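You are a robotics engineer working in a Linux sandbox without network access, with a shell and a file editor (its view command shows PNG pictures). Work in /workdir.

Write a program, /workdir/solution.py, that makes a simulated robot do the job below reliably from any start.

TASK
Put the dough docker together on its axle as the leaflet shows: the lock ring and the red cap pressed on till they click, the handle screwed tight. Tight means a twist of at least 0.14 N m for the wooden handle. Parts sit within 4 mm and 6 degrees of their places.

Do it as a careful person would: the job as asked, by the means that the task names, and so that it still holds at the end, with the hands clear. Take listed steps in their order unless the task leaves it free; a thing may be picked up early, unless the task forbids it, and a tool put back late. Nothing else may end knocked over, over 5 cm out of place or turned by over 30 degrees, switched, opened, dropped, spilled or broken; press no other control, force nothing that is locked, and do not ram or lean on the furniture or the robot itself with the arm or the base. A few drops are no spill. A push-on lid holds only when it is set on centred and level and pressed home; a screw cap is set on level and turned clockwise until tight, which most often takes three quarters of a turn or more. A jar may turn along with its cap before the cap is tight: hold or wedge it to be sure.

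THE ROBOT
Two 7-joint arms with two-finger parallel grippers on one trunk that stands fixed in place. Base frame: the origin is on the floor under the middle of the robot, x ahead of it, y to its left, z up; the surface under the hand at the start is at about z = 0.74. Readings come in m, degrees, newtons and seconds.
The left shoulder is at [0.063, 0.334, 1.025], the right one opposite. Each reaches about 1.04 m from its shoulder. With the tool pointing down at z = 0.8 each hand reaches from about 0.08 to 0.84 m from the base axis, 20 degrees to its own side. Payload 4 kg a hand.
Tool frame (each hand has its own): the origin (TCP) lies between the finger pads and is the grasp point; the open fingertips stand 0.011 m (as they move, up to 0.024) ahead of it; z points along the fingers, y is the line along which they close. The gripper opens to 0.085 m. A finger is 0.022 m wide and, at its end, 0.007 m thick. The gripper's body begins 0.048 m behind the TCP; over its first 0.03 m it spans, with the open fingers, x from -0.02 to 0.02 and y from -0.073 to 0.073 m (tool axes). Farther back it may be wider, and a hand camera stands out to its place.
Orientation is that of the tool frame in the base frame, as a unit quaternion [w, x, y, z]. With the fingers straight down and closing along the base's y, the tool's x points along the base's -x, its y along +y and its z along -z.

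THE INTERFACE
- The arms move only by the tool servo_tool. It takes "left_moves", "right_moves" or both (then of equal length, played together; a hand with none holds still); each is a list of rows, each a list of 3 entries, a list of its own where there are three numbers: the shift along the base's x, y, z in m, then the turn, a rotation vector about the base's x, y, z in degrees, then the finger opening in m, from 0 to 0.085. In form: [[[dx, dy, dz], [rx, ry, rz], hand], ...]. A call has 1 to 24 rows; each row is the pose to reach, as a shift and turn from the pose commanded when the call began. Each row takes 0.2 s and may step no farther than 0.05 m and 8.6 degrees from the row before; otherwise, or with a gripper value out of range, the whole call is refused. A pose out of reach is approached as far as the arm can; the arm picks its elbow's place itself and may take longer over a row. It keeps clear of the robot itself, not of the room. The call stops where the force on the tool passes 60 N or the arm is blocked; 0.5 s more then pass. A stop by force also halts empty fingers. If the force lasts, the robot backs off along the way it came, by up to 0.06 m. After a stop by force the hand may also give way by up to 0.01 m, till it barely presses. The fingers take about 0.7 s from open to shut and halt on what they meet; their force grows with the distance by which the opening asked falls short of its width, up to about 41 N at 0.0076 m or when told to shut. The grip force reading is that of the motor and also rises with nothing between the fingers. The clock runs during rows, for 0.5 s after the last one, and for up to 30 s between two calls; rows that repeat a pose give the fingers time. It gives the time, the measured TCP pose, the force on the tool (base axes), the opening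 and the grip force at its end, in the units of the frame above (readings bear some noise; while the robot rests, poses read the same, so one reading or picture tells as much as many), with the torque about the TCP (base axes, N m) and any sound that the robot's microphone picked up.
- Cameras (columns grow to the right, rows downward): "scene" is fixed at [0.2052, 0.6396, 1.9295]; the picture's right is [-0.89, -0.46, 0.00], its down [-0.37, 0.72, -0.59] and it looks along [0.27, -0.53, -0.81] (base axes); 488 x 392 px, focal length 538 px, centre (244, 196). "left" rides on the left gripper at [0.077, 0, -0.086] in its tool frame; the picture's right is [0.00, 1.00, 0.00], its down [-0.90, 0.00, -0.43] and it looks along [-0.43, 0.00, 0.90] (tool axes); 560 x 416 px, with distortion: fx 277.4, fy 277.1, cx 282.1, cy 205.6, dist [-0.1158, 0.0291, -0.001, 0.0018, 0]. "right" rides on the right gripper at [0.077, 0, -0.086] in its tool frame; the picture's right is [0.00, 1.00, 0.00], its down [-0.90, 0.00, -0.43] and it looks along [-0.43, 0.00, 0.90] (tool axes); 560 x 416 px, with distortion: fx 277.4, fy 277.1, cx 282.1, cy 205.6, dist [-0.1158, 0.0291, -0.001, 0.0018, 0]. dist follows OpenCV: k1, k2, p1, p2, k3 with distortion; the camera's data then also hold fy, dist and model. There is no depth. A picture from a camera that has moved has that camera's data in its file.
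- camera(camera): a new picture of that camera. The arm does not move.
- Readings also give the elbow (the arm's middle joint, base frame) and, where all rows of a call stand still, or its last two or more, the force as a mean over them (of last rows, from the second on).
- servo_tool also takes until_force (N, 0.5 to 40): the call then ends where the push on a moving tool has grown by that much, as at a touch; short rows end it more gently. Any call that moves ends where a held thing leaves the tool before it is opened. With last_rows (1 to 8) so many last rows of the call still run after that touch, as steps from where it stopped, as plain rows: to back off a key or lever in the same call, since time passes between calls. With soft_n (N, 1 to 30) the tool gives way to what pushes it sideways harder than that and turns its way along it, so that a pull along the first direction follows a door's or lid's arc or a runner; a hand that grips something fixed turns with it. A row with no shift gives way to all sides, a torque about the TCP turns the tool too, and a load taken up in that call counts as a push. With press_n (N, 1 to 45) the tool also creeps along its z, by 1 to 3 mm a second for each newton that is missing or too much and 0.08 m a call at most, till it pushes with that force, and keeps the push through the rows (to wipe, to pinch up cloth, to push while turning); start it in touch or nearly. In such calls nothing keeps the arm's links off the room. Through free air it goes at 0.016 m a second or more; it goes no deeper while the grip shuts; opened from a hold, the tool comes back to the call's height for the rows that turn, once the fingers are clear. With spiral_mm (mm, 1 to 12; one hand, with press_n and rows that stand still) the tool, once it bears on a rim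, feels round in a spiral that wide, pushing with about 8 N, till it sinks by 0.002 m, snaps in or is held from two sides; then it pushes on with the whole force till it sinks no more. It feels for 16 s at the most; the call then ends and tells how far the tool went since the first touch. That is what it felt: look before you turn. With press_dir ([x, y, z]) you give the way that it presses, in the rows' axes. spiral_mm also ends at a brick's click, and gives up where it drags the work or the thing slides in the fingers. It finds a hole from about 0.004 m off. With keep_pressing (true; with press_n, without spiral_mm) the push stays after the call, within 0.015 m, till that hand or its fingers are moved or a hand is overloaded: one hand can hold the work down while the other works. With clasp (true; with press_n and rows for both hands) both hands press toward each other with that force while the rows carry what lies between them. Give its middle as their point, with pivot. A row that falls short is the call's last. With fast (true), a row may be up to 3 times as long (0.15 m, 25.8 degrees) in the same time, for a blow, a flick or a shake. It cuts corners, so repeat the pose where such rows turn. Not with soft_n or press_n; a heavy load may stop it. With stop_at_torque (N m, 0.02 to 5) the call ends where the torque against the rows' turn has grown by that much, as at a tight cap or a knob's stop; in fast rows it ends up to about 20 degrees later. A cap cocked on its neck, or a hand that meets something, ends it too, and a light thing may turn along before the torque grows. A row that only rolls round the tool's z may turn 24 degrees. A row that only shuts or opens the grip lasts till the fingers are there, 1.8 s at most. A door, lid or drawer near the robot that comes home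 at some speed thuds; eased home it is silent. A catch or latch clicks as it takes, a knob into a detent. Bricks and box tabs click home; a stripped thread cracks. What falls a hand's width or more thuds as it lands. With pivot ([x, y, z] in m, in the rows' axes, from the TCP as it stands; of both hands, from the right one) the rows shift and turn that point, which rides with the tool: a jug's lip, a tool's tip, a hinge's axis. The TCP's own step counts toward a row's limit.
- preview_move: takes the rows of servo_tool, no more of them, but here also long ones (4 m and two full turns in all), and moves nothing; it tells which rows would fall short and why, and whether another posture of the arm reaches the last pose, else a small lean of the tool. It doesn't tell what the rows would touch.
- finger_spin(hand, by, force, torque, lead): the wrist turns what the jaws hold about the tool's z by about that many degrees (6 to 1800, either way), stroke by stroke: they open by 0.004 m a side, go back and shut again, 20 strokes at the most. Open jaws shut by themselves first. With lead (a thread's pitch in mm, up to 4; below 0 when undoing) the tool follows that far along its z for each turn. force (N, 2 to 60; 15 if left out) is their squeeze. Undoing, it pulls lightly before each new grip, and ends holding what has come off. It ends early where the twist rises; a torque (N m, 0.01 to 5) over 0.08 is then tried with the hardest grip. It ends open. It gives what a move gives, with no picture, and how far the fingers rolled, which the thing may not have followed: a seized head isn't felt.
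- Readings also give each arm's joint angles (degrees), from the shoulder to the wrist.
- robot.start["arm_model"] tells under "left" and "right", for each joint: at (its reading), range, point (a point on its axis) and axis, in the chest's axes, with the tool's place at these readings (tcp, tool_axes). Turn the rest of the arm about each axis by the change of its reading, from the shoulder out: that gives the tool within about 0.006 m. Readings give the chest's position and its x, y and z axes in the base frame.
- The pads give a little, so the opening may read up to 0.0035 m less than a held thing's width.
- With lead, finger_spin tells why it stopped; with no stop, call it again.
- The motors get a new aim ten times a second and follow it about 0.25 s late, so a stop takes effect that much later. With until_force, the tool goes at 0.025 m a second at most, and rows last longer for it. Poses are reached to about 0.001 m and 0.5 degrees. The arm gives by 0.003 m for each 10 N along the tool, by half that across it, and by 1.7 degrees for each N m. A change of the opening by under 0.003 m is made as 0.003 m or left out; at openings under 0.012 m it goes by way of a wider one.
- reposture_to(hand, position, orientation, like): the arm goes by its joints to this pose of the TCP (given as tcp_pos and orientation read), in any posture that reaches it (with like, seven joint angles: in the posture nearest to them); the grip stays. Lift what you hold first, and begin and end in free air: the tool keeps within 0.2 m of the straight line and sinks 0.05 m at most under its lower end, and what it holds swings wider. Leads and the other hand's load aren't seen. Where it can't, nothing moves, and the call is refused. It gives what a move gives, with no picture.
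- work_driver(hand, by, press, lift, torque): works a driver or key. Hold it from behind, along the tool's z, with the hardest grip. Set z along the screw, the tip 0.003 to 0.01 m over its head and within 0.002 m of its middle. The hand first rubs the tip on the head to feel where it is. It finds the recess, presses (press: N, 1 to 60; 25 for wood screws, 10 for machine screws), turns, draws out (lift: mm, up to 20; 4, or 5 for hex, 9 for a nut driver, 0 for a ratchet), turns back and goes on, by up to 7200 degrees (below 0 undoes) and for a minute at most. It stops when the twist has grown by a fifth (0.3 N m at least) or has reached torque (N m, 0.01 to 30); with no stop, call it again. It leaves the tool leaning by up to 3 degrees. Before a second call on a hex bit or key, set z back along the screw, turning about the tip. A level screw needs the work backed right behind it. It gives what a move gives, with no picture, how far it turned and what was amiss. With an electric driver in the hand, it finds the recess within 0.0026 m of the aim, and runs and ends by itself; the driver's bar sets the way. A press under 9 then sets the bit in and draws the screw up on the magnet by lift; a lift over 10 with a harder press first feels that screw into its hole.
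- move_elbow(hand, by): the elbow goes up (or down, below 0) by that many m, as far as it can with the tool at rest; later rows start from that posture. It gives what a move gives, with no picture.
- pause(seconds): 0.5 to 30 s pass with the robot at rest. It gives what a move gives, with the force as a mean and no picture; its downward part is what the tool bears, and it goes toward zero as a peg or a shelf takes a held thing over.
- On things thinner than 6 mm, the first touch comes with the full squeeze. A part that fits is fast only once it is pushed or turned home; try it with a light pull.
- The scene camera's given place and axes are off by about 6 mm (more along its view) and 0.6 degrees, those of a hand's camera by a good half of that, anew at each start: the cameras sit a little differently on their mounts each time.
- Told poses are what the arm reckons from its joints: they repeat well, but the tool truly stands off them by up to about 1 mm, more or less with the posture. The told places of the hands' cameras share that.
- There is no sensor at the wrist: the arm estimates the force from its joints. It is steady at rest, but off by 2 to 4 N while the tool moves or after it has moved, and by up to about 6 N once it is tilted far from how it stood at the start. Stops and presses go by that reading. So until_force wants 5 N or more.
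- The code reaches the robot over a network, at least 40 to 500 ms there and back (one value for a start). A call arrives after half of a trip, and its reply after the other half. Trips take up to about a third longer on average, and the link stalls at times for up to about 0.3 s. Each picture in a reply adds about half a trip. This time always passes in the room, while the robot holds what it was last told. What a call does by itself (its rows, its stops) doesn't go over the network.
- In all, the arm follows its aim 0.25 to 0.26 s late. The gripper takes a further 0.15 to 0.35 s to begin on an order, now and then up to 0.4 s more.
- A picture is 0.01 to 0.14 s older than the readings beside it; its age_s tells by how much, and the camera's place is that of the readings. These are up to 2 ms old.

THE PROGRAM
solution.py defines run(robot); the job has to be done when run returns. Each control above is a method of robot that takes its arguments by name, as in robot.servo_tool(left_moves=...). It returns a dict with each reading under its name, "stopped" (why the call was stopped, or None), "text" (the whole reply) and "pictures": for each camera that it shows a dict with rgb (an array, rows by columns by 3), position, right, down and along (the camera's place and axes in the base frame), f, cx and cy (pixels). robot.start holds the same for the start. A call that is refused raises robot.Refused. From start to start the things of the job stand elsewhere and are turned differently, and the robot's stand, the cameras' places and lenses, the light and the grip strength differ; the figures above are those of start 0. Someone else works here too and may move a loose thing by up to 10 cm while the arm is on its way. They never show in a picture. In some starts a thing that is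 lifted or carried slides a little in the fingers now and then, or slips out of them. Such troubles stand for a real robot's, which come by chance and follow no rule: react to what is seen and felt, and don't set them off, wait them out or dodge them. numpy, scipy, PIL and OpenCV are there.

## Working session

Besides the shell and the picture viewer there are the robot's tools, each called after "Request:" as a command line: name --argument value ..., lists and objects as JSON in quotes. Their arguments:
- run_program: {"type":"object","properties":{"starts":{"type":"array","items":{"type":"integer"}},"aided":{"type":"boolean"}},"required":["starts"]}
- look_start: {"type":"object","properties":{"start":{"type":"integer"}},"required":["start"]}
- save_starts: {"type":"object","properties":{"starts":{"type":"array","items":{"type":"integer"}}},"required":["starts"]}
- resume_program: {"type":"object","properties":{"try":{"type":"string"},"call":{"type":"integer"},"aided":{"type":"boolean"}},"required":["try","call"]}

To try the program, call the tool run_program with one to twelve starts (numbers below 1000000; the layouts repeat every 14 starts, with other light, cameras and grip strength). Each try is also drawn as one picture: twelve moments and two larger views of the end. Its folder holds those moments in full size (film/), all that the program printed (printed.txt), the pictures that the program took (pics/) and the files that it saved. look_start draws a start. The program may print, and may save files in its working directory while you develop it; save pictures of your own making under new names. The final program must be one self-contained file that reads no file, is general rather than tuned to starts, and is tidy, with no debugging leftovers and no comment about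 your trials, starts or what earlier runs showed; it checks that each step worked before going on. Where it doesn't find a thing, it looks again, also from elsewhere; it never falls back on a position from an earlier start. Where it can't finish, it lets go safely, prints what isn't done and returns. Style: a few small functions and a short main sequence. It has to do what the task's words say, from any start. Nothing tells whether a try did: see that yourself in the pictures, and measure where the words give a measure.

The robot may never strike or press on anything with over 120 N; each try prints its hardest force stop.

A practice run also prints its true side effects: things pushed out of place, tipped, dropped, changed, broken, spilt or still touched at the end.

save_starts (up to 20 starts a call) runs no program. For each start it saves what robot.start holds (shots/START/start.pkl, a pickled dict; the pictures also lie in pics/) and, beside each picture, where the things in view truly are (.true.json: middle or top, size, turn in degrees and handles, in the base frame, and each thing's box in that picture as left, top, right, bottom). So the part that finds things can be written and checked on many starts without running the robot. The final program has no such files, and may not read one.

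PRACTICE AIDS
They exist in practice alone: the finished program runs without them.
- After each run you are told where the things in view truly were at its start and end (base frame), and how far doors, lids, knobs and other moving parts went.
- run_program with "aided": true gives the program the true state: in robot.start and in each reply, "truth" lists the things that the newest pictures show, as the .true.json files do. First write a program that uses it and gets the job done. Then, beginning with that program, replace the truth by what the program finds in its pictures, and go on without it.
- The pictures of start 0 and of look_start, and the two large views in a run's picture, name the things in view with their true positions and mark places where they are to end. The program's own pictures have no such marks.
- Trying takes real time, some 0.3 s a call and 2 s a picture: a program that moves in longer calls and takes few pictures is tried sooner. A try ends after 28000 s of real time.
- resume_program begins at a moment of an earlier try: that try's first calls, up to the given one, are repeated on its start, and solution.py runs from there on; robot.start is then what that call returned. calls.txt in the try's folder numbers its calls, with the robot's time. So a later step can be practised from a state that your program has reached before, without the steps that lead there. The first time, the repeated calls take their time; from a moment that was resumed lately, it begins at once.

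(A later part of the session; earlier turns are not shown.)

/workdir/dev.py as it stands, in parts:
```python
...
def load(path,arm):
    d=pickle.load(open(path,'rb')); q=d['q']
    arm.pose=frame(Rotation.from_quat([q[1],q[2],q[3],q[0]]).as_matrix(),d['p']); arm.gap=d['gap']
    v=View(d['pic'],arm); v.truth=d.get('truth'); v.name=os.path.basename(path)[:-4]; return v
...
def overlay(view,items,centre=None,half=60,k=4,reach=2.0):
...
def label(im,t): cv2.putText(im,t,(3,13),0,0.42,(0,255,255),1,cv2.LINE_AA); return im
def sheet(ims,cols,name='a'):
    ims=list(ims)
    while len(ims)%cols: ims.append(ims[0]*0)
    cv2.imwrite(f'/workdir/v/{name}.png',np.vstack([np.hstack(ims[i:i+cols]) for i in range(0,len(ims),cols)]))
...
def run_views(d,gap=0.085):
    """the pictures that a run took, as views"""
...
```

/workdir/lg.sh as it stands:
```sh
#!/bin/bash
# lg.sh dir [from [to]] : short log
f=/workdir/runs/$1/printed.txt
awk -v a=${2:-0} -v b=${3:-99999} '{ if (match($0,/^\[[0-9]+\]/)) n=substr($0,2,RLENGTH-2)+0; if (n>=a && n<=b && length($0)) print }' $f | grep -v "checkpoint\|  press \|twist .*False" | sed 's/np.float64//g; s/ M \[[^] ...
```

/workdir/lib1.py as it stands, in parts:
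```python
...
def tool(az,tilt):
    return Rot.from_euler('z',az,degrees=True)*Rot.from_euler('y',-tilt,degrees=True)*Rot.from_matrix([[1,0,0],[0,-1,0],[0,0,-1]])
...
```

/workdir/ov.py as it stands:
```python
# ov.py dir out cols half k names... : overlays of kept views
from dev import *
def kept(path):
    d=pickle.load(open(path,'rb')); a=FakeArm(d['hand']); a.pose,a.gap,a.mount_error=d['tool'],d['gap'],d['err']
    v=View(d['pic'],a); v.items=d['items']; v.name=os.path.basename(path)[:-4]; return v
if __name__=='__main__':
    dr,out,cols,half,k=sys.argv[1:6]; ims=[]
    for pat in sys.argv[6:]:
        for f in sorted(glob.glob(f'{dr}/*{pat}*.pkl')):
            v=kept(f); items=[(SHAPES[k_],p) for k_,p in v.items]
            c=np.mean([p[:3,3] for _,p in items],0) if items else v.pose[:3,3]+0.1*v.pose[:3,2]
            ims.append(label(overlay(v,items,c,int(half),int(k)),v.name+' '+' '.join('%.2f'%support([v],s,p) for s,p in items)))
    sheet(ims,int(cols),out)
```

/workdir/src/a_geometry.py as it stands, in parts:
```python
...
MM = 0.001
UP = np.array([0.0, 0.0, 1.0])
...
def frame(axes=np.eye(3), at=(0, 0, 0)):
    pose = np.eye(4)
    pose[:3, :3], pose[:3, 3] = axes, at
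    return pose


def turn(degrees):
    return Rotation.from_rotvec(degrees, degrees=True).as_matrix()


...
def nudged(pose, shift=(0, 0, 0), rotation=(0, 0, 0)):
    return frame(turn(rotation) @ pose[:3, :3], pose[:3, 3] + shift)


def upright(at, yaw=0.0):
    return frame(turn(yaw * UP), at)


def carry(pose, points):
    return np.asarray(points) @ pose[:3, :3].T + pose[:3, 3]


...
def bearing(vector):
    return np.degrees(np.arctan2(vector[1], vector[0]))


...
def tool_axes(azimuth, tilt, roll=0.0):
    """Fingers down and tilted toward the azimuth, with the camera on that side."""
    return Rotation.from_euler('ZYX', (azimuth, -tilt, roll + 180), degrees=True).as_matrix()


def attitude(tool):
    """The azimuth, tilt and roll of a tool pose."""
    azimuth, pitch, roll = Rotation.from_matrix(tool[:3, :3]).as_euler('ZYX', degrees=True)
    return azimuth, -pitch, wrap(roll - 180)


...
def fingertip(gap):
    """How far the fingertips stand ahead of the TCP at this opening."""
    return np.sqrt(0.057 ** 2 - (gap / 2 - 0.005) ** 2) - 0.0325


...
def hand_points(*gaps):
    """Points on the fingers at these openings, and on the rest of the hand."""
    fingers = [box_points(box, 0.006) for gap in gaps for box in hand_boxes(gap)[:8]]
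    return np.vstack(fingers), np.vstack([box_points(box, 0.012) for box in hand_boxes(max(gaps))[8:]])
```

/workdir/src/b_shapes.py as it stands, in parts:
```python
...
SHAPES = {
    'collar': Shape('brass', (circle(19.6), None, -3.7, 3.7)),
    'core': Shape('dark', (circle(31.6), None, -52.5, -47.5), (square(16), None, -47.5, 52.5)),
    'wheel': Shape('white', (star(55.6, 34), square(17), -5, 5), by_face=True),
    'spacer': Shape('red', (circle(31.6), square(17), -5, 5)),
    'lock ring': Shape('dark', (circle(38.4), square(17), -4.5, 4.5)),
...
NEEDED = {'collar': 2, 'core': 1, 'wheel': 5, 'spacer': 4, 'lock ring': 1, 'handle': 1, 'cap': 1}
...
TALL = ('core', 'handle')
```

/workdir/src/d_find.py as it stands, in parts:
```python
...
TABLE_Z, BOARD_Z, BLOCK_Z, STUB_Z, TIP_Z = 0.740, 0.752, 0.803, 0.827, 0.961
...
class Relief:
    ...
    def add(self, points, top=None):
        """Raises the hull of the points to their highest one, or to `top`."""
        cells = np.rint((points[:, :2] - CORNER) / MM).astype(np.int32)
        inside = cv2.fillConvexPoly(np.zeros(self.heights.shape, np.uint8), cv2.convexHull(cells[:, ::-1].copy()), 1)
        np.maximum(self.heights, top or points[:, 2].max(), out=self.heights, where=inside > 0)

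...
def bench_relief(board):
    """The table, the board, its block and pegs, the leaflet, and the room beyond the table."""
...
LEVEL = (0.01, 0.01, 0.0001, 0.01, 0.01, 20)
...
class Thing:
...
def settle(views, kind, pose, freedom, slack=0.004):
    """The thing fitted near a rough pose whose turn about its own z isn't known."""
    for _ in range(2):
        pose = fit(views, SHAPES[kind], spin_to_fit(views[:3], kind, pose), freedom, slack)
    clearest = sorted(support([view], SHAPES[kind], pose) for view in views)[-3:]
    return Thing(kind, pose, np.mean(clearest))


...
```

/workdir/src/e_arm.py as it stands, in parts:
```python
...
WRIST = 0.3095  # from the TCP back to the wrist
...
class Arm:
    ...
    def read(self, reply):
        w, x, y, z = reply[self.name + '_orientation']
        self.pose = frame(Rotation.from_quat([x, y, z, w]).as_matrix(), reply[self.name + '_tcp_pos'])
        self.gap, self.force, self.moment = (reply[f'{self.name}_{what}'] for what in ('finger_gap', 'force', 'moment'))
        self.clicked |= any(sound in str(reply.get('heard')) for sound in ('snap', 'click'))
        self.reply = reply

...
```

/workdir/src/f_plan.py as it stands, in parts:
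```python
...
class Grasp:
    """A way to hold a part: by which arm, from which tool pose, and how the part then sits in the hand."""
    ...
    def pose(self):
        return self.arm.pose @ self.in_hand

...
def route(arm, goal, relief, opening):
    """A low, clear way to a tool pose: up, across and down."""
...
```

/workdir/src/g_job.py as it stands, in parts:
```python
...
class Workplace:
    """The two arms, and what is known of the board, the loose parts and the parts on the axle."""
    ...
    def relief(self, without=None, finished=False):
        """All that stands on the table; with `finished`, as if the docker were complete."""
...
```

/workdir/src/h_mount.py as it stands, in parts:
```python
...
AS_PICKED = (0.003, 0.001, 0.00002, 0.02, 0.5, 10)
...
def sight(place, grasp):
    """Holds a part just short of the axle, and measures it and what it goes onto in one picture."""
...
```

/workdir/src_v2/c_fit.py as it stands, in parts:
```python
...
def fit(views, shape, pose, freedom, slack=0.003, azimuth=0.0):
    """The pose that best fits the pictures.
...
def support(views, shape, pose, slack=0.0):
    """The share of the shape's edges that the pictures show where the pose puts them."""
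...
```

View /workdir/v/a.png

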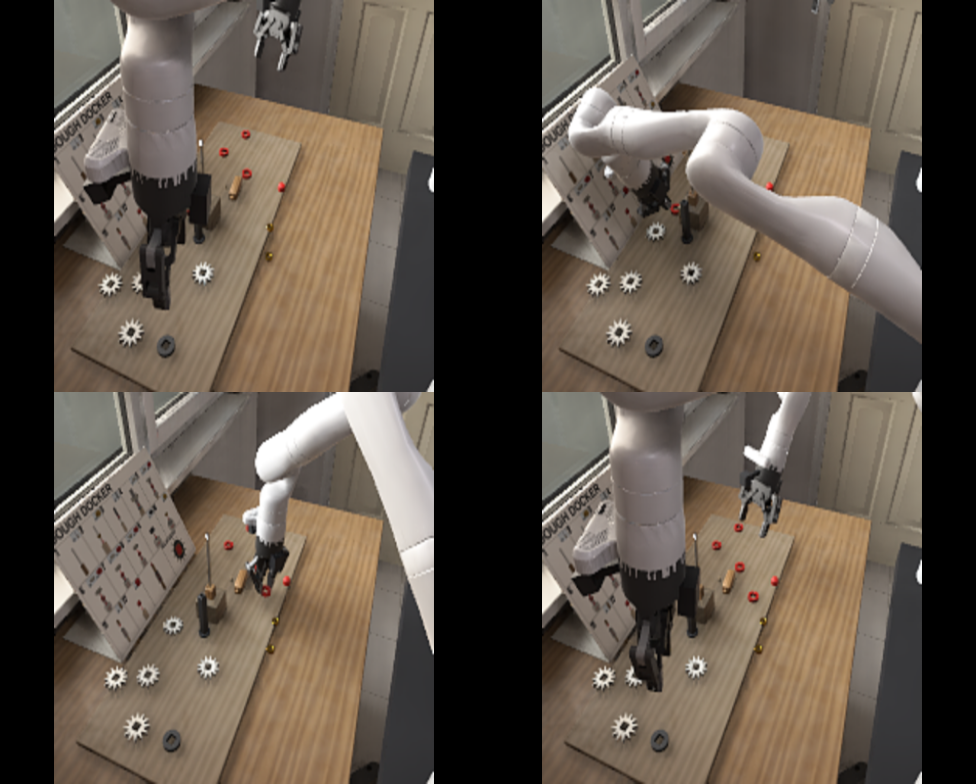

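```bash
cd /workdir && cat > t11.py <<'EOF'
from dev import *
d='runs/020_start38'
st=pickle.load(open(d+'/cp_s0.pkl','rb'))
V=run_views(d)[:19]
for v in V: v.arm.mount_error=st['arms'][0 if v.arm.name=='left' else 1][3]
for v in V[8:]:
    r=[]
    for kind,at in (('wheel',(0.754,0.178,0.757)),('wheel',(0.61,0.239,0.757)),('spacer',(0.641,-0.102,0.757)),('stub',(0.682,0.091,0.827))):
        t=max((settle([v],kind,upright(np.add(at,(dx,0,0))),LEVEL) for dx in (0,-0.008,-0.016)),key=lambda t:t.quality)
        r.append((kind,((t.pose[:2,3]-at[:2])*1000).round().tolist(),round(float(t.quality),2)) if t.quality>0.45 else '')
    print(v.name,r)
EOF
python3 t11.py; sed -n 25,62p runs/020_start38/calls.txt | tr '\n' ';'
```

```text
031r [('wheel', [1.0, 0.0], 0.81), '', ('spacer', [1.0, -0.0], 0.84), ('stub', [1.0, 0.0], 0.7)]
033r [('wheel', [-0.0, 1.0], 0.66), ('wheel', [-0.0, 1.0], 0.82), ('spacer', [0.0, 1.0], 0.73), ('stub', [-2.0, -1.0], 0.77)]
048l [('wheel', [-0.0, 2.0], 0.95), ('wheel', [-0.0, 2.0], 0.89), '', ('stub', [1.0, 3.0], 0.8)]
051l [('wheel', [-0.0, 2.0], 0.93), ('wheel', [-0.0, 2.0], 0.91), ('spacer', [-0.0, 1.0], 0.91), ('stub', [1.0, 2.0], 0.81)]
053l ['', ('wheel', [-0.0, 2.0], 0.9), ('spacer', [0.0, 1.0], 0.89), ('stub', [0.0, 1.0], 0.77)]
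059l [('wheel', [-0.0, 2.0], 0.94), ('wheel', [-1.0, 2.0], 0.73), '', '']
077r ['', ('wheel', [-14.0, -0.0], 0.88), ('spacer', [-16.0, -2.0], 0.84), '']
080r ['', ('wheel', [-15.0, 0.0], 0.86), ('spacer', [-16.0, -1.0], 0.84), '']
082r ['', '', ('spacer', [-17.0, -1.0], 0.8), '']
093l ['', '', ('spacer', [-17.0, 0.0], 0.87), '']
100r [('wheel', [-15.0, -1.0], 0.68), ('wheel', [-15.0, -0.0], 0.87), ('spacer', [-16.0, -2.0], 0.8), ('stub', [-18.0, -3.0], 0.73)]
25 59.4 s servo_tool;26 59.5 s camera;27 62.5 s servo_tool;28 64.3 s reposture_to;29 88.9 s preview_move;30 94.5 s servo_tool;31 96.9 s servo_tool;32 100.3 s servo_tool;33 101.7 s servo_tool;34 106.5 s servo_tool;35 109.3 s servo_tool;36 109.4 s camera;37 112.5 s servo_tool;38 112.6 s camera;39 114.7 s servo_tool;40 114.8 s camera;41 115.6 s preview_move;42 117.4 s preview_move;43 122.2 s servo_tool;44 123.1 s servo_tool;45 123.2 s camera;46 124.2 s preview_move;47 127.0 s servo_tool;48 129.0 s servo_tool;49 130.2 s servo_tool;50 130.4 s preview_move;51 135.3 s servo_tool;52 136.1 s servo_tool;53 137.3 s servo_tool;54 138.7 s servo_tool;55 140.1 s servo_tool;56 141.5 s servo_tool;57 146.0 s servo_tool;58 147.8 s reposture_to;59 151.6 s servo_tool;60 151.7 s camera;61 153.8 s servo_tool;62 153.9 s camera;
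```

```bash
cd /workdir && sed -n 1,40p t9.py; cat > t12.py <<'EOF'
from dev import *
d='runs/020_start38'
st=pickle.load(open(d+'/cp_s0.pkl','rb'))
class R:
    start=pickle.load(open('shots/10/start.pkl','rb'))
place=Workplace(R); place.board=st['board']; place.bench=bench_relief(place.board); place.loose=[Thing(*t) for t in st['loose']]
arm=place.arms[0]
th=Thing('spacer',upright((0.74,0.047,0.757)),1)
ax=tool_axes(2,7); tool=frame(ax,th.pose[:3,3]-ax@(0,0,fingertip(0.032)-0.0025)); tool[2,3]=0.7801
arm.aim=arm.pose=tool; arm.held=Grasp(arm,th,tool,0.032,0.016); arm.opening=0.02
goal=frame(tool_axes(-36,7),(0.541,-0.016,0.798))
path=route(arm,goal,place.relief(),arm.opening)
hand=np.vstack(hand_points(0.032))
for p in [tool]+path:
    P=carry(p,hand); low=P[P[:,2]<TIP_Z]
    print(p[:3,3].round(3),np.round(attitude(p)),'to axle',np.linalg.norm(low[:,:2]-(0.682,0.091),axis=1).min().round(3) if len(low) else 'above %.3f'%(P[:,2].min()-TIP_Z), 'reach',np.linalg.norm(p[:3,3]-WRIST*p[:3,2]-arm.shoulder).round(3))
EOF
python3 t12.py; grep -n "TEXT" runs/020_start38/printed.txt | head
```

```text
# offline planning test: the whole job on a kinematic stand-in, true layouts or random ones (N>=100)
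import dev
from dev import *
from multiprocessing import Pool
class R:
    Refused=KeyError
    start={'chest position':[0,0,1.025],**{h+k:v for h in('left','right') for k,v in(('_orientation',[0,0,1,0]),('_tcp_pos',[0,0,0]),('_finger_gap',0.085),('_joint angles',[0]*7))},'stopped':None}
def layout(st):
    T=true_things(st); ax=[t for k,t in T if k=='axle'][0]; B=upright((*ax['centre'][:2],BOARD_Z),ax['yaw']+90); th=[]
    for k,t in T:
        if k=='axle': continue
        p=true_pose(k,t)
        if k!='handle' and t['tilt']%180:
            out=beyond(B,BOARD,p[:2,3]); p=frame(tipped(t['tilt'],bearing(B[:,0])+90*out.argmax()),t['centre'])
        th.append(Thing(k,p,1))
    return B,th
def one(st):
    cv2.setNumThreads(1); t0=time.time(); out=[]
    P=Workplace(R); P.board,P.loose=layout(st); P.bench=bench_relief(P.board)
    if st>=100:
        rng=np.random.default_rng(st); keep_=[]
        for t in P.loose:
            while 1:
                loc=rng.uniform((-0.17,-0.38),(0.11,0.38)); at=carry(P.board,(*loc,0))[:2]
                axes=turn(rng.uniform(0,360)*UP)@(turn([0,90,0]) if t.kind=='handle' else np.eye(3))
                t.pose=resting(t.kind,axes,at,BOARD_Z); r=P.bench if not keep_ else rel
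                if r.grown(0.006).headroom(t.points)>-0.001: break
            keep_.append(t); rel=Relief(r.heights.copy()); rel.add(t.points)
    def follow(a,path,**o): a.aim=a.pose=path[-1]; a.gap=max(a.opening,a.opening+0.012); return True
    Arm.follow=follow; Arm.can_follow=lambda *a:True
    for a in P.arms: a.aim=a.pose=a.home
    dev.confirm=lambda place,thing,arm,tool: place.go(arm, arm.climb(tool, tool[2, 3] + 0.07)[-1])
    def around(at,kinds):
        t=P.loose[-1]
        if t.quality==0: t.quality=1; out.append(f'relay {t.kind} lean {lean(t.pose):.0f}')
    P.look_around=around
    real=dev.__dict__.setdefault('real_push',dev.push_aside)
    def push(place,thing):
        ok=real(place,thing)
        if ok:
[0.737 0.047 0.78 ] [2. 7. 0.] to axle 0.011 reach 0.703
[0.737 0.047 0.8  ] [2. 7. 0.] to axle 0.014 reach 0.705
[0.737 0.047 0.82 ] [2. 7. 0.] to axle 0.016 reach 0.707
[0.737 0.047 0.84 ] [2. 7. 0.] to axle 0.017 reach 0.711
[0.737 0.047 0.86 ] [2. 7. 0.] to axle 0.02 reach 0.714
[0.737 0.047 0.88 ] [2. 7. 0.] to axle 0.025 reach 0.719
[0.737 0.047 0.9  ] [2. 7. 0.] to axle 0.028 reach 0.723
[0.737 0.047 0.91 ] [2. 7. 0.] to axle 0.029 reach 0.726
[0.737 0.047 0.91 ] [2. 7. 0.] to axle 0.029 reach 0.726
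[0.705 0.036 0.91 ] [-4.  7.  0.] to axle 0.008 reach 0.7
[0.672 0.026 0.91 ] [-11.   7.   0.] to axle 0.018 reach 0.675
[0.639 0.015 0.91 ] [-17.   7.   0.] to axle 0.038 reach 0.651
[0.606 0.005 0.91 ] [-23.   7.   0.] to axle 0.065 reach 0.629
[ 0.574 -0.006  0.91 ] [-30.   7.   0.] to axle 0.096 reach 0.607
[ 0.541 -0.016  0.91 ] [-36.   7.   0.] to axle 0.128 reach 0.587
[ 0.541 -0.016  0.91 ] [-36.   7.   0.] to axle 0.128 reach 0.587
[ 0.541 -0.016  0.898] [-36.   7.   0.] to axle 0.114 reach 0.583
[ 0.541 -0.016  0.878] [-36.   7.   0.] to axle 0.114 reach 0.577
[ 0.541 -0.016  0.858] [-36.   7.   0.] to axle 0.114 reach 0.572
[ 0.541 -0.016  0.838] [-36.   7.   0.] to axle 0.114 reach 0.568
[ 0.541 -0.016  0.818] [-36.   7.   0.] to axle 0.114 reach 0.564
[ 0.541 -0.016  0.798] [-36.   7.   0.] to axle 0.114 reach 0.56
```

```bash
cd /workdir && python3 - <<'EOF'
from ov import *
ims=[]
for f in ['020_start28/0372_hover','020_start30/0325_hover','020_start30/0033_hover','020_start28/0323_sight','020_start38/0131_hover','020_start38/0212_sight']:
    v=kept('runs/'+f+'.pkl'); items=[(SHAPES[k],p) for k,p in v.items]
    ims.append(label(overlay(v,items,items[-1][1][:3,3],50,4),f+' '+' '.join('%.2f'%support([v],s,p) for s,p in items)))
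sheet(ims,3,'a')
EOF
W=250 ./lg.sh 020_start28 368 372;  grep -m1 "loose" runs/020_start28/printed.txt | sed 's/np.float64//g'
```

```text
[372] confirm collar [0.3 0.3 -0. ] [-0. 0. -0.2] [0.31]
[372] SETBACK
Setback: the collar is not where it was.
Traceback (most recent call last):
 File "solution.py", line 1430, in run
 insist(place, mount, kind, seat)
 ~~~~~~^^^^^^^^^^^^^^^^^^^^^^^^^^
 File "solution.py", line 1406, in insist
 recover(place)
 ~~~~~~~^^^^^^^
 File "solution.py", line 1205, in recover
 place.look_around(place.doubt, [kind for kind in NEEDED if place.wanted(kind)])
 ~~~~~~~~~~~~~~~~~^^^^^^^^^^^^^^^^^^^^^^^^^^^^^^^^^^^^^^^^^^^^^^^^^^^^^^^^^^^^^^
 File "solution.py", line 1012, in look_around
 found = search(self.look_from(arm, tools), self.board, kinds, around=at)
 File "solution.py", line 530, in search
 maps, found = colour_maps(views, BOARD_Z + 0.008), []
 ~~~~~~~~~~~^^^^^^^^^^^^^^^^^^^^^^^^
 File "solution.py", line 449, in colour_maps
 return {colour: (total / count).astype(np.float32) for colour, total in sums.items()}
 ^^^^^^^^^^^^^^^^^^^^^^
AttributeError: 'float' object has no attribute 'astype'
[28] loose [('wheel', [0.608, 0.131, 0.757], 0, (0.94)), ('wheel', [0.723, -0.143, 0.757], 0, (0.93)), ('wheel', [0.729, 0.254, 0.757], 0, (0.93)), ('wheel', [0.816, 0.231, 0.756], 24, (0.91)), ('wheel', [0.596, -0.004, 0.757], 0, (0.91)), ('collar', [0.55, -0.163, 0.756], 0, (0.89)), ('spacer', [0.715, -0.308, 0.757], 0, (0.86)), ('spacer', [0.58, -0.436, 0.757], 0, (0.86)), ('cap', [0.498, -0.183, 0.761], 0, (0.86)), ('spacer', [0.668, -0.439, 0.757], 0, (0.86)), ('spacer', [0.646, -0.157, 0.757], 0, (0.84)), ('core', [0.719, -0.228, 0.804], 0, (0.76)), ('lock ring', [0.738, 0.124, 0.757], 0, (0.71)), ('handle', [0.611, -0.279, 0.764], 90, (0.69)), ('collar',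 [0.44, -0.284, 0.749], 90, (0.53))]
```

View /workdir/v/a.png

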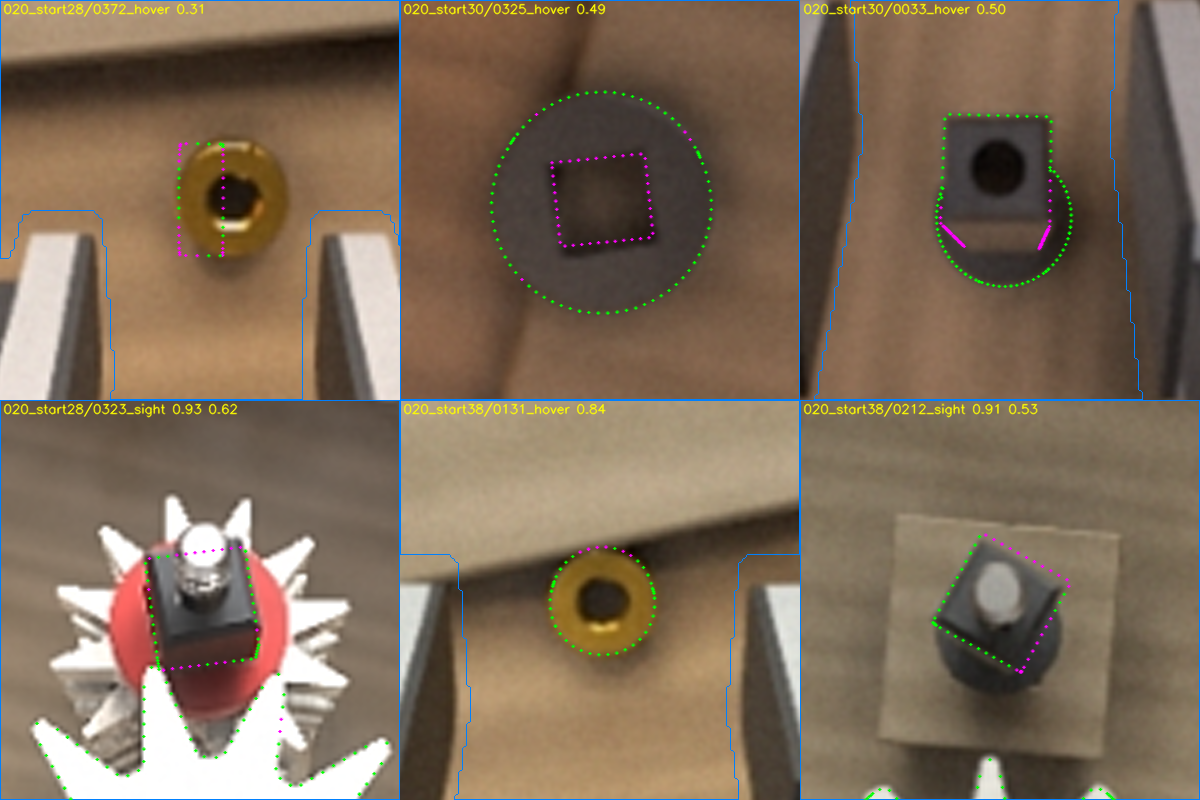

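```bash
cd /workdir && cat > t13.py <<'EOF'
# in-hand fits against truth
from ov import *
import re
def cases():
    for d in sorted(glob.glob('runs/0[12][0-9]_start*')):
        if int(d[5:8])<19: continue
        L=open(d+'/printed.txt').read()
        for f in sorted(glob.glob(d+'/*sight.pkl')):
            n=int(os.path.basename(f)[:4]); m=re.findall(r'^\[%d\]   held .*?\] ([\d.]+) \| est-true \[(.*?)\] tilt (\d+)'%n,L,re.M)
            if len(m)!=2: continue
            v=kept(f); k,p=v.items[0]; e=m[1] if float(m[1][0])>float(m[0][0])+0.115 else m[0]
            if int(e[2])%180>2 and int(e[2])<178: continue
            v.true=upright(p[:3,3]-np.array(e[1].split(),float)*MM,bearing(p[:,0]) if k not in TALL else attitude(v.tool)[0]); v.kind=k; v.name=d[5:]+'/'+v.name[:4]
            yield v
if __name__=='__main__':
    C=list(cases())
    for k in NEEDED:
        for v in [v for v in C if v.kind==k][::1 if k not in('wheel','spacer') else 3]:
            v.clear[3:-3,3:-3]=1; az=attitude(v.tool)[0]; s=SHAPES[k]; o=[]
            for dz,fr in ((0,AS_PICKED),(0,(0.003,0.001,0.003,0.02,0.05,3)),(0.005,(0.003,0.001,0.003,0.02,0.05,3)),(0.009,(0.003,0.001,0.003,0.02,0.05,3))):
                p=fit([v],s,nudged(v.true,dz*UP),fr,0.003,az); o.append(f'{(turn(-az*UP)@(p-v.true)[:3,3]*1000).round(1)} {support([v],s,p):.2f}')
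            print(k,v.name,round(attitude(v.tool)[1]),*o)
EOF
python3 t13.py | sed 's/  */ /g; s/\[ /[/g'
```

```text
collar 020_start28/0084 22 [-0.3 -0.8 -0. ] 0.77 [-0.8 -0.8 -1.3] 0.77 [-0.4 -0.8 -0.1] 0.76 [-0. -0.8 0.9] 0.75
collar 020_start28/0108 22 [-0.1 0.1 -0. ] 0.68 [-1.5 0.2 -3.5] 0.67 [-0.6 0.1 -0.9] 0.65 [0.1 0.1 1. ] 0.66
collar 020_start28/0132 22 [0.1 -0.4 -0. ] 0.74 [-0.7 -0.5 -2.1] 0.77 [-0.2 -0.5 -0.8] 0.75 [0.2 -0.5 0.5] 0.69
collar 020_start30/0091 22 [0.4 -0.5 -0. ] 0.78 [-0.1 -0.5 -1.2] 0.79 [0.4 -0.5 0.1] 0.76 [0.7 -0.5 1. ] 0.75
collar 020_start30/0115 22 [0.3 -0.7 -0. ] 0.75 [-0.3 -0.6 -1.6] 0.79 [0.3 -0.6 0. ] 0.74 [0.7 -0.7 1. ] 0.74
collar 020_start30/0358 22 [0.3 -0.9 -0. ] 0.77 [0. -0.9 -0.8] 0.77 [0.4 -0.9 0.2] 0.78 [0.8 -0.9 1.4] 0.75
collar 020_start30/0382 22 [0.6 -0.7 -0. ] 0.74 [-0.1 -0.6 -1.9] 0.74 [0.3 -0.6 -0.6] 0.74 [0.7 -0.7 0.5] 0.71
collar 020_start30/0406 22 [0.3 -0.3 -0. ] 0.72 [-0.4 -0.3 -1.8] 0.74 [0. -0.3 -0.6] 0.73 [0.3 -0.3 0.3] 0.70
collar 020_start30/0430 22 [-0.5 -0.7 -0. ] 0.73 [-1.1 -0.7 -1.4] 0.73 [-0.5 -0.7 0.3] 0.73 [0. -0.7 1.5] 0.70
collar 020_start32/0067 22 [-1.7 -0.9 -0. ] 0.85 [-2.1 -0.8 -1.4] 0.84 [-1.8 -0.9 -0.2] 0.84 [-1.4 -0.9 0.9] 0.82
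collar 020_start32/0289 22 [-1. -1. -0.] 0.81 [-1.4 -1. -1.1] 0.83 [-0.9 -0.9 0.4] 0.80 [-0.7 -0.9 1.2] 0.79
core 020_start28/0148 22 [-0.3 0. 0. ] 0.42 [0.9 0.1 2.2] 0.40 [1.3 0.2 3.6] 0.38 [0.6 0. 11. ] 0.38
core 020_start30/0132 22 [0.1 0. 0. ] 0.33 [2.1 -0.6 4.9] 0.37 [1.9 -0.5 6.1] 0.37 [1.3 -0.9 11.2] 0.41
core 020_start32/0085 22 [0.1 -0.4 0. ] 0.37 [0.7 -0. 1. ] 0.32 [1.2 -0.4 2.4] 0.33 [0.7 -0.1 14.7] 0.40
core 020_start38/0194 22 [-1.1 0.8 0. ] 0.42 [0.4 0.8 3.4] 0.36 [1.1 0.7 5.3] 0.39 [0. 0.6 8.4] 0.37
wheel 020_start28/0166 22 [-0.7 -0.4 0. ] 0.89 [-0.5 -0.4 0.5] 0.89 [-0.5 -0.4 0.6] 0.89 [-0.5 -0.4 0.6] 0.89
wheel 020_start28/0288 22 [-1.3 0.5 0. ] 0.92 [-1.2 0.5 0.4] 0.92 [-1.2 0.5 0.5] 0.92 [-1.1 0.5 0.5] 0.92
wheel 020_start28/0335 37 [-0.2 -0.2 0. ] 0.92 [-0.2 -0.2 0.8] 0.94 [-0.2 -0.2 0.9] 0.93 [-0.2 -0.2 0.9] 0.94
wheel 020_start30/0220 22 [0.7 -0.1 0. ] 0.79 [0.9 -0.1 0.5] 0.79 [0.9 -0.1 0.6] 0.79 [0.9 -0.1 0.6] 0.79
wheel 020_start32/0103 22 [-0.4 -0.2 0. ] 0.87 [-0.2 -0.2 0.6] 0.87 [-0.2 -0.2 0.7] 0.87 [-0.2 -0.2 0.7] 0.87
wheel 020_start32/0212 22 [-0.9 -0.3 0. ] 0.82 [-0.7 -0.3 0.9] 0.83 [-0.7 -0.3 0.9] 0.83 [-0.6 -0.3 1. ] 0.83
wheel 020_start38/0262 22 [-1.3 0.5 0. ] 0.76 [-1.2 0.5 0.1] 0.77 [-1.2 0.5 0.2] 0.77 [-1.2 0.5 0.3] 0.77
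wheel 020_start38/0484 22 [-1.1 1.3 0. ] 0.88 [-0.8 1.3 1.2] 0.90 [-0.8 1.3 1.3] 0.90 [-0.8 1.3 1.3] 0.90
spacer 020_start28/0199 22 [0.5 -0.8 0. ] 0.88 [0.8 -0.8 1.2] 0.91 [0.9 -0.8 1.3] 0.91 [0.9 -0.8 1.4] 0.91
spacer 020_start28/0305 22 [-0.2 -0.7 0. ] 0.87 [0.2 -0.7 1.3] 0.90 [0.2 -0.7 1.4] 0.89 [0.3 -0.7 1.4] 0.89
spacer 020_start30/0238 27 [0.3 -1.2 0. ] 0.86 [0.6 -1.1 1.3] 0.87 [0.6 -1.1 1.6] 0.87 [0.7 -1.1 1.7] 0.87
spacer 020_start32/0157 22 [-1. -0.5 0. ] 0.88 [-0.9 -0.5 0.6] 0.89 [-0.8 -0.5 0.8] 0.88 [-0.8 -0.5 0.9] 0.89
spacer 020_start38/0246 22 [-1. 0.8 0. ] 0.89 [-0.7 0.8 0.9] 0.90 [-0.6 0.8 1.2] 0.90 [-0.6 0.8 1.3] 0.90
spacer 020_start38/0467 27 [-0.9 -0.5 0. ] 0.81 [-0.4 -0.6 1.9] 0.88 [-0.4 -0.6 2.2] 0.88 [-0.3 -0.6 2.3] 0.87
lock ring 020_start28/0351 22 [-1.3 0.2 0. ] 0.70 [-1.2 0.2 0.3] 0.70 [-1.1 0.1 0.6] 0.71 [-1. 0.1 0.9] 0.71
lock ring 020_start30/0332 22 [0.8 -0.5 0. ] 0.79 [0.8 -0.4 -0.1] 0.80 [0.8 -0.5 0.1] 0.80 [0.9 -0.5 0.2] 0.80
lock ring 020_start32/0265 22 [-0.5 -0.1 0. ] 0.76 [-0.2 -0.1 0.7] 0.78 [-0.2 -0.1 0.9] 0.78 [-0.1 -0. 1. ] 0.78
lock ring 020_start38/0506 22 [-2. 0.8 0. ] 0.72 [-1.6 0.8 1.1] 0.74 [-1.5 0.8 1.4] 0.75 [-1.4 0.8 1.6] 0.74
handle 019_start1/0384 22 [-1.1 -0.5 -0. ] 0.72 [-1.4 -0.4 -1.4] 0.75 [-1.4 -0.4 -1.2] 0.75 [-1.4 -0.4 -1.1] 0.75
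handle 020_start30/0475 27 [1.5 -1.1 0. ] 0.64 [2.1 -0.5 4.3] 0.65 [2.1 -0.5 4.6] 0.65 [2.2 -0.5 4.8] 0.65
handle 020_start30/0545 27 [1.3 -0.8 0. ] 0.72 [1.5 -0.8 2. ] 0.67 [1.5 -0.8 2.4] 0.66 [0.5 -0.1 6.7] 0.37
handle 020_start30/0551 27 [1. -0.7 0. ] 0.68 [1.2 -0.7 2.3] 0.64 [1.3 -0.7 2.7] 0.63 [1.3 -0.7 2.9] 0.63
handle 020_start30/0557 27 [1.3 -1.1 0. ] 0.71 [1.4 -1.1 1.4] 0.68 [1.5 -1.1 1.8] 0.67 [1.4 -1.1 1.8] 0.67
handle 020_start30/0570 27 [1.3 -1. 0. ] 0.68 [1.8 -0.4 3.7] 0.64 [1.9 -0.4 4. ] 0.63 [1.9 -0.4 4.2] 0.63
handle 020_start30/0576 27 [1. -0.8 0. ] 0.63 [1.3 -0.5 3.2] 0.63 [1.3 -0.4 3.4] 0.62 [1.3 -0.4 3.5] 0.62
handle 020_start30/0616 28 [1.2 -0.9 0. ] 0.67 [1.5 -0.3 3.6] 0.60 [1.6 -0.3 4. ] 0.59 [1.6 -0.3 4.2] 0.59
handle 020_start32/0344 22 [1.2 0.3 -0. ] 0.60 [1. 0.1 -1.6] 0.62 [1.1 0.3 -0. ] 0.60 [1. 0.4 3.4] 0.58
handle 020_start32/0350 22 [0.8 -0.2 -0. ] 0.59 [0.8 -0.2 0.8] 0.58 [0.9 -0.2 2.6] 0.60 [0.9 -0.2 2.9] 0.59
handle 020_start32/0364 15 [0.8 -0.5 -0. ] 0.75 [0.6 -0.6 -1.1] 0.77 [0.6 -0.5 -0.7] 0.77 [0.8 -0.7 4.7] 0.60
cap 019_start1/0479 22 [-2.3 -0.6 -0. ] 0.90 [-2.5 -0.6 -0.6] 0.91 [-2.4 -0.6 -0.1] 0.91 [-2.3 -0.6 0.2] 0.90
cap 020_start30/0718 27 [0.2 -0.7 -0. ] 0.88 [0.1 -0.7 -0.3] 0.90 [0.2 -0.7 0.1] 0.89 [0.3 -0.7 0.5] 0.88
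cap 020_start32/0471 22 [-1.3 -0.5 -0. ] 0.97 [-1.3 -0.5 -0.2] 0.95 [-1.2 -0.5 0.4] 0.94 [-1.1 -0.5 0.7] 0.94
```

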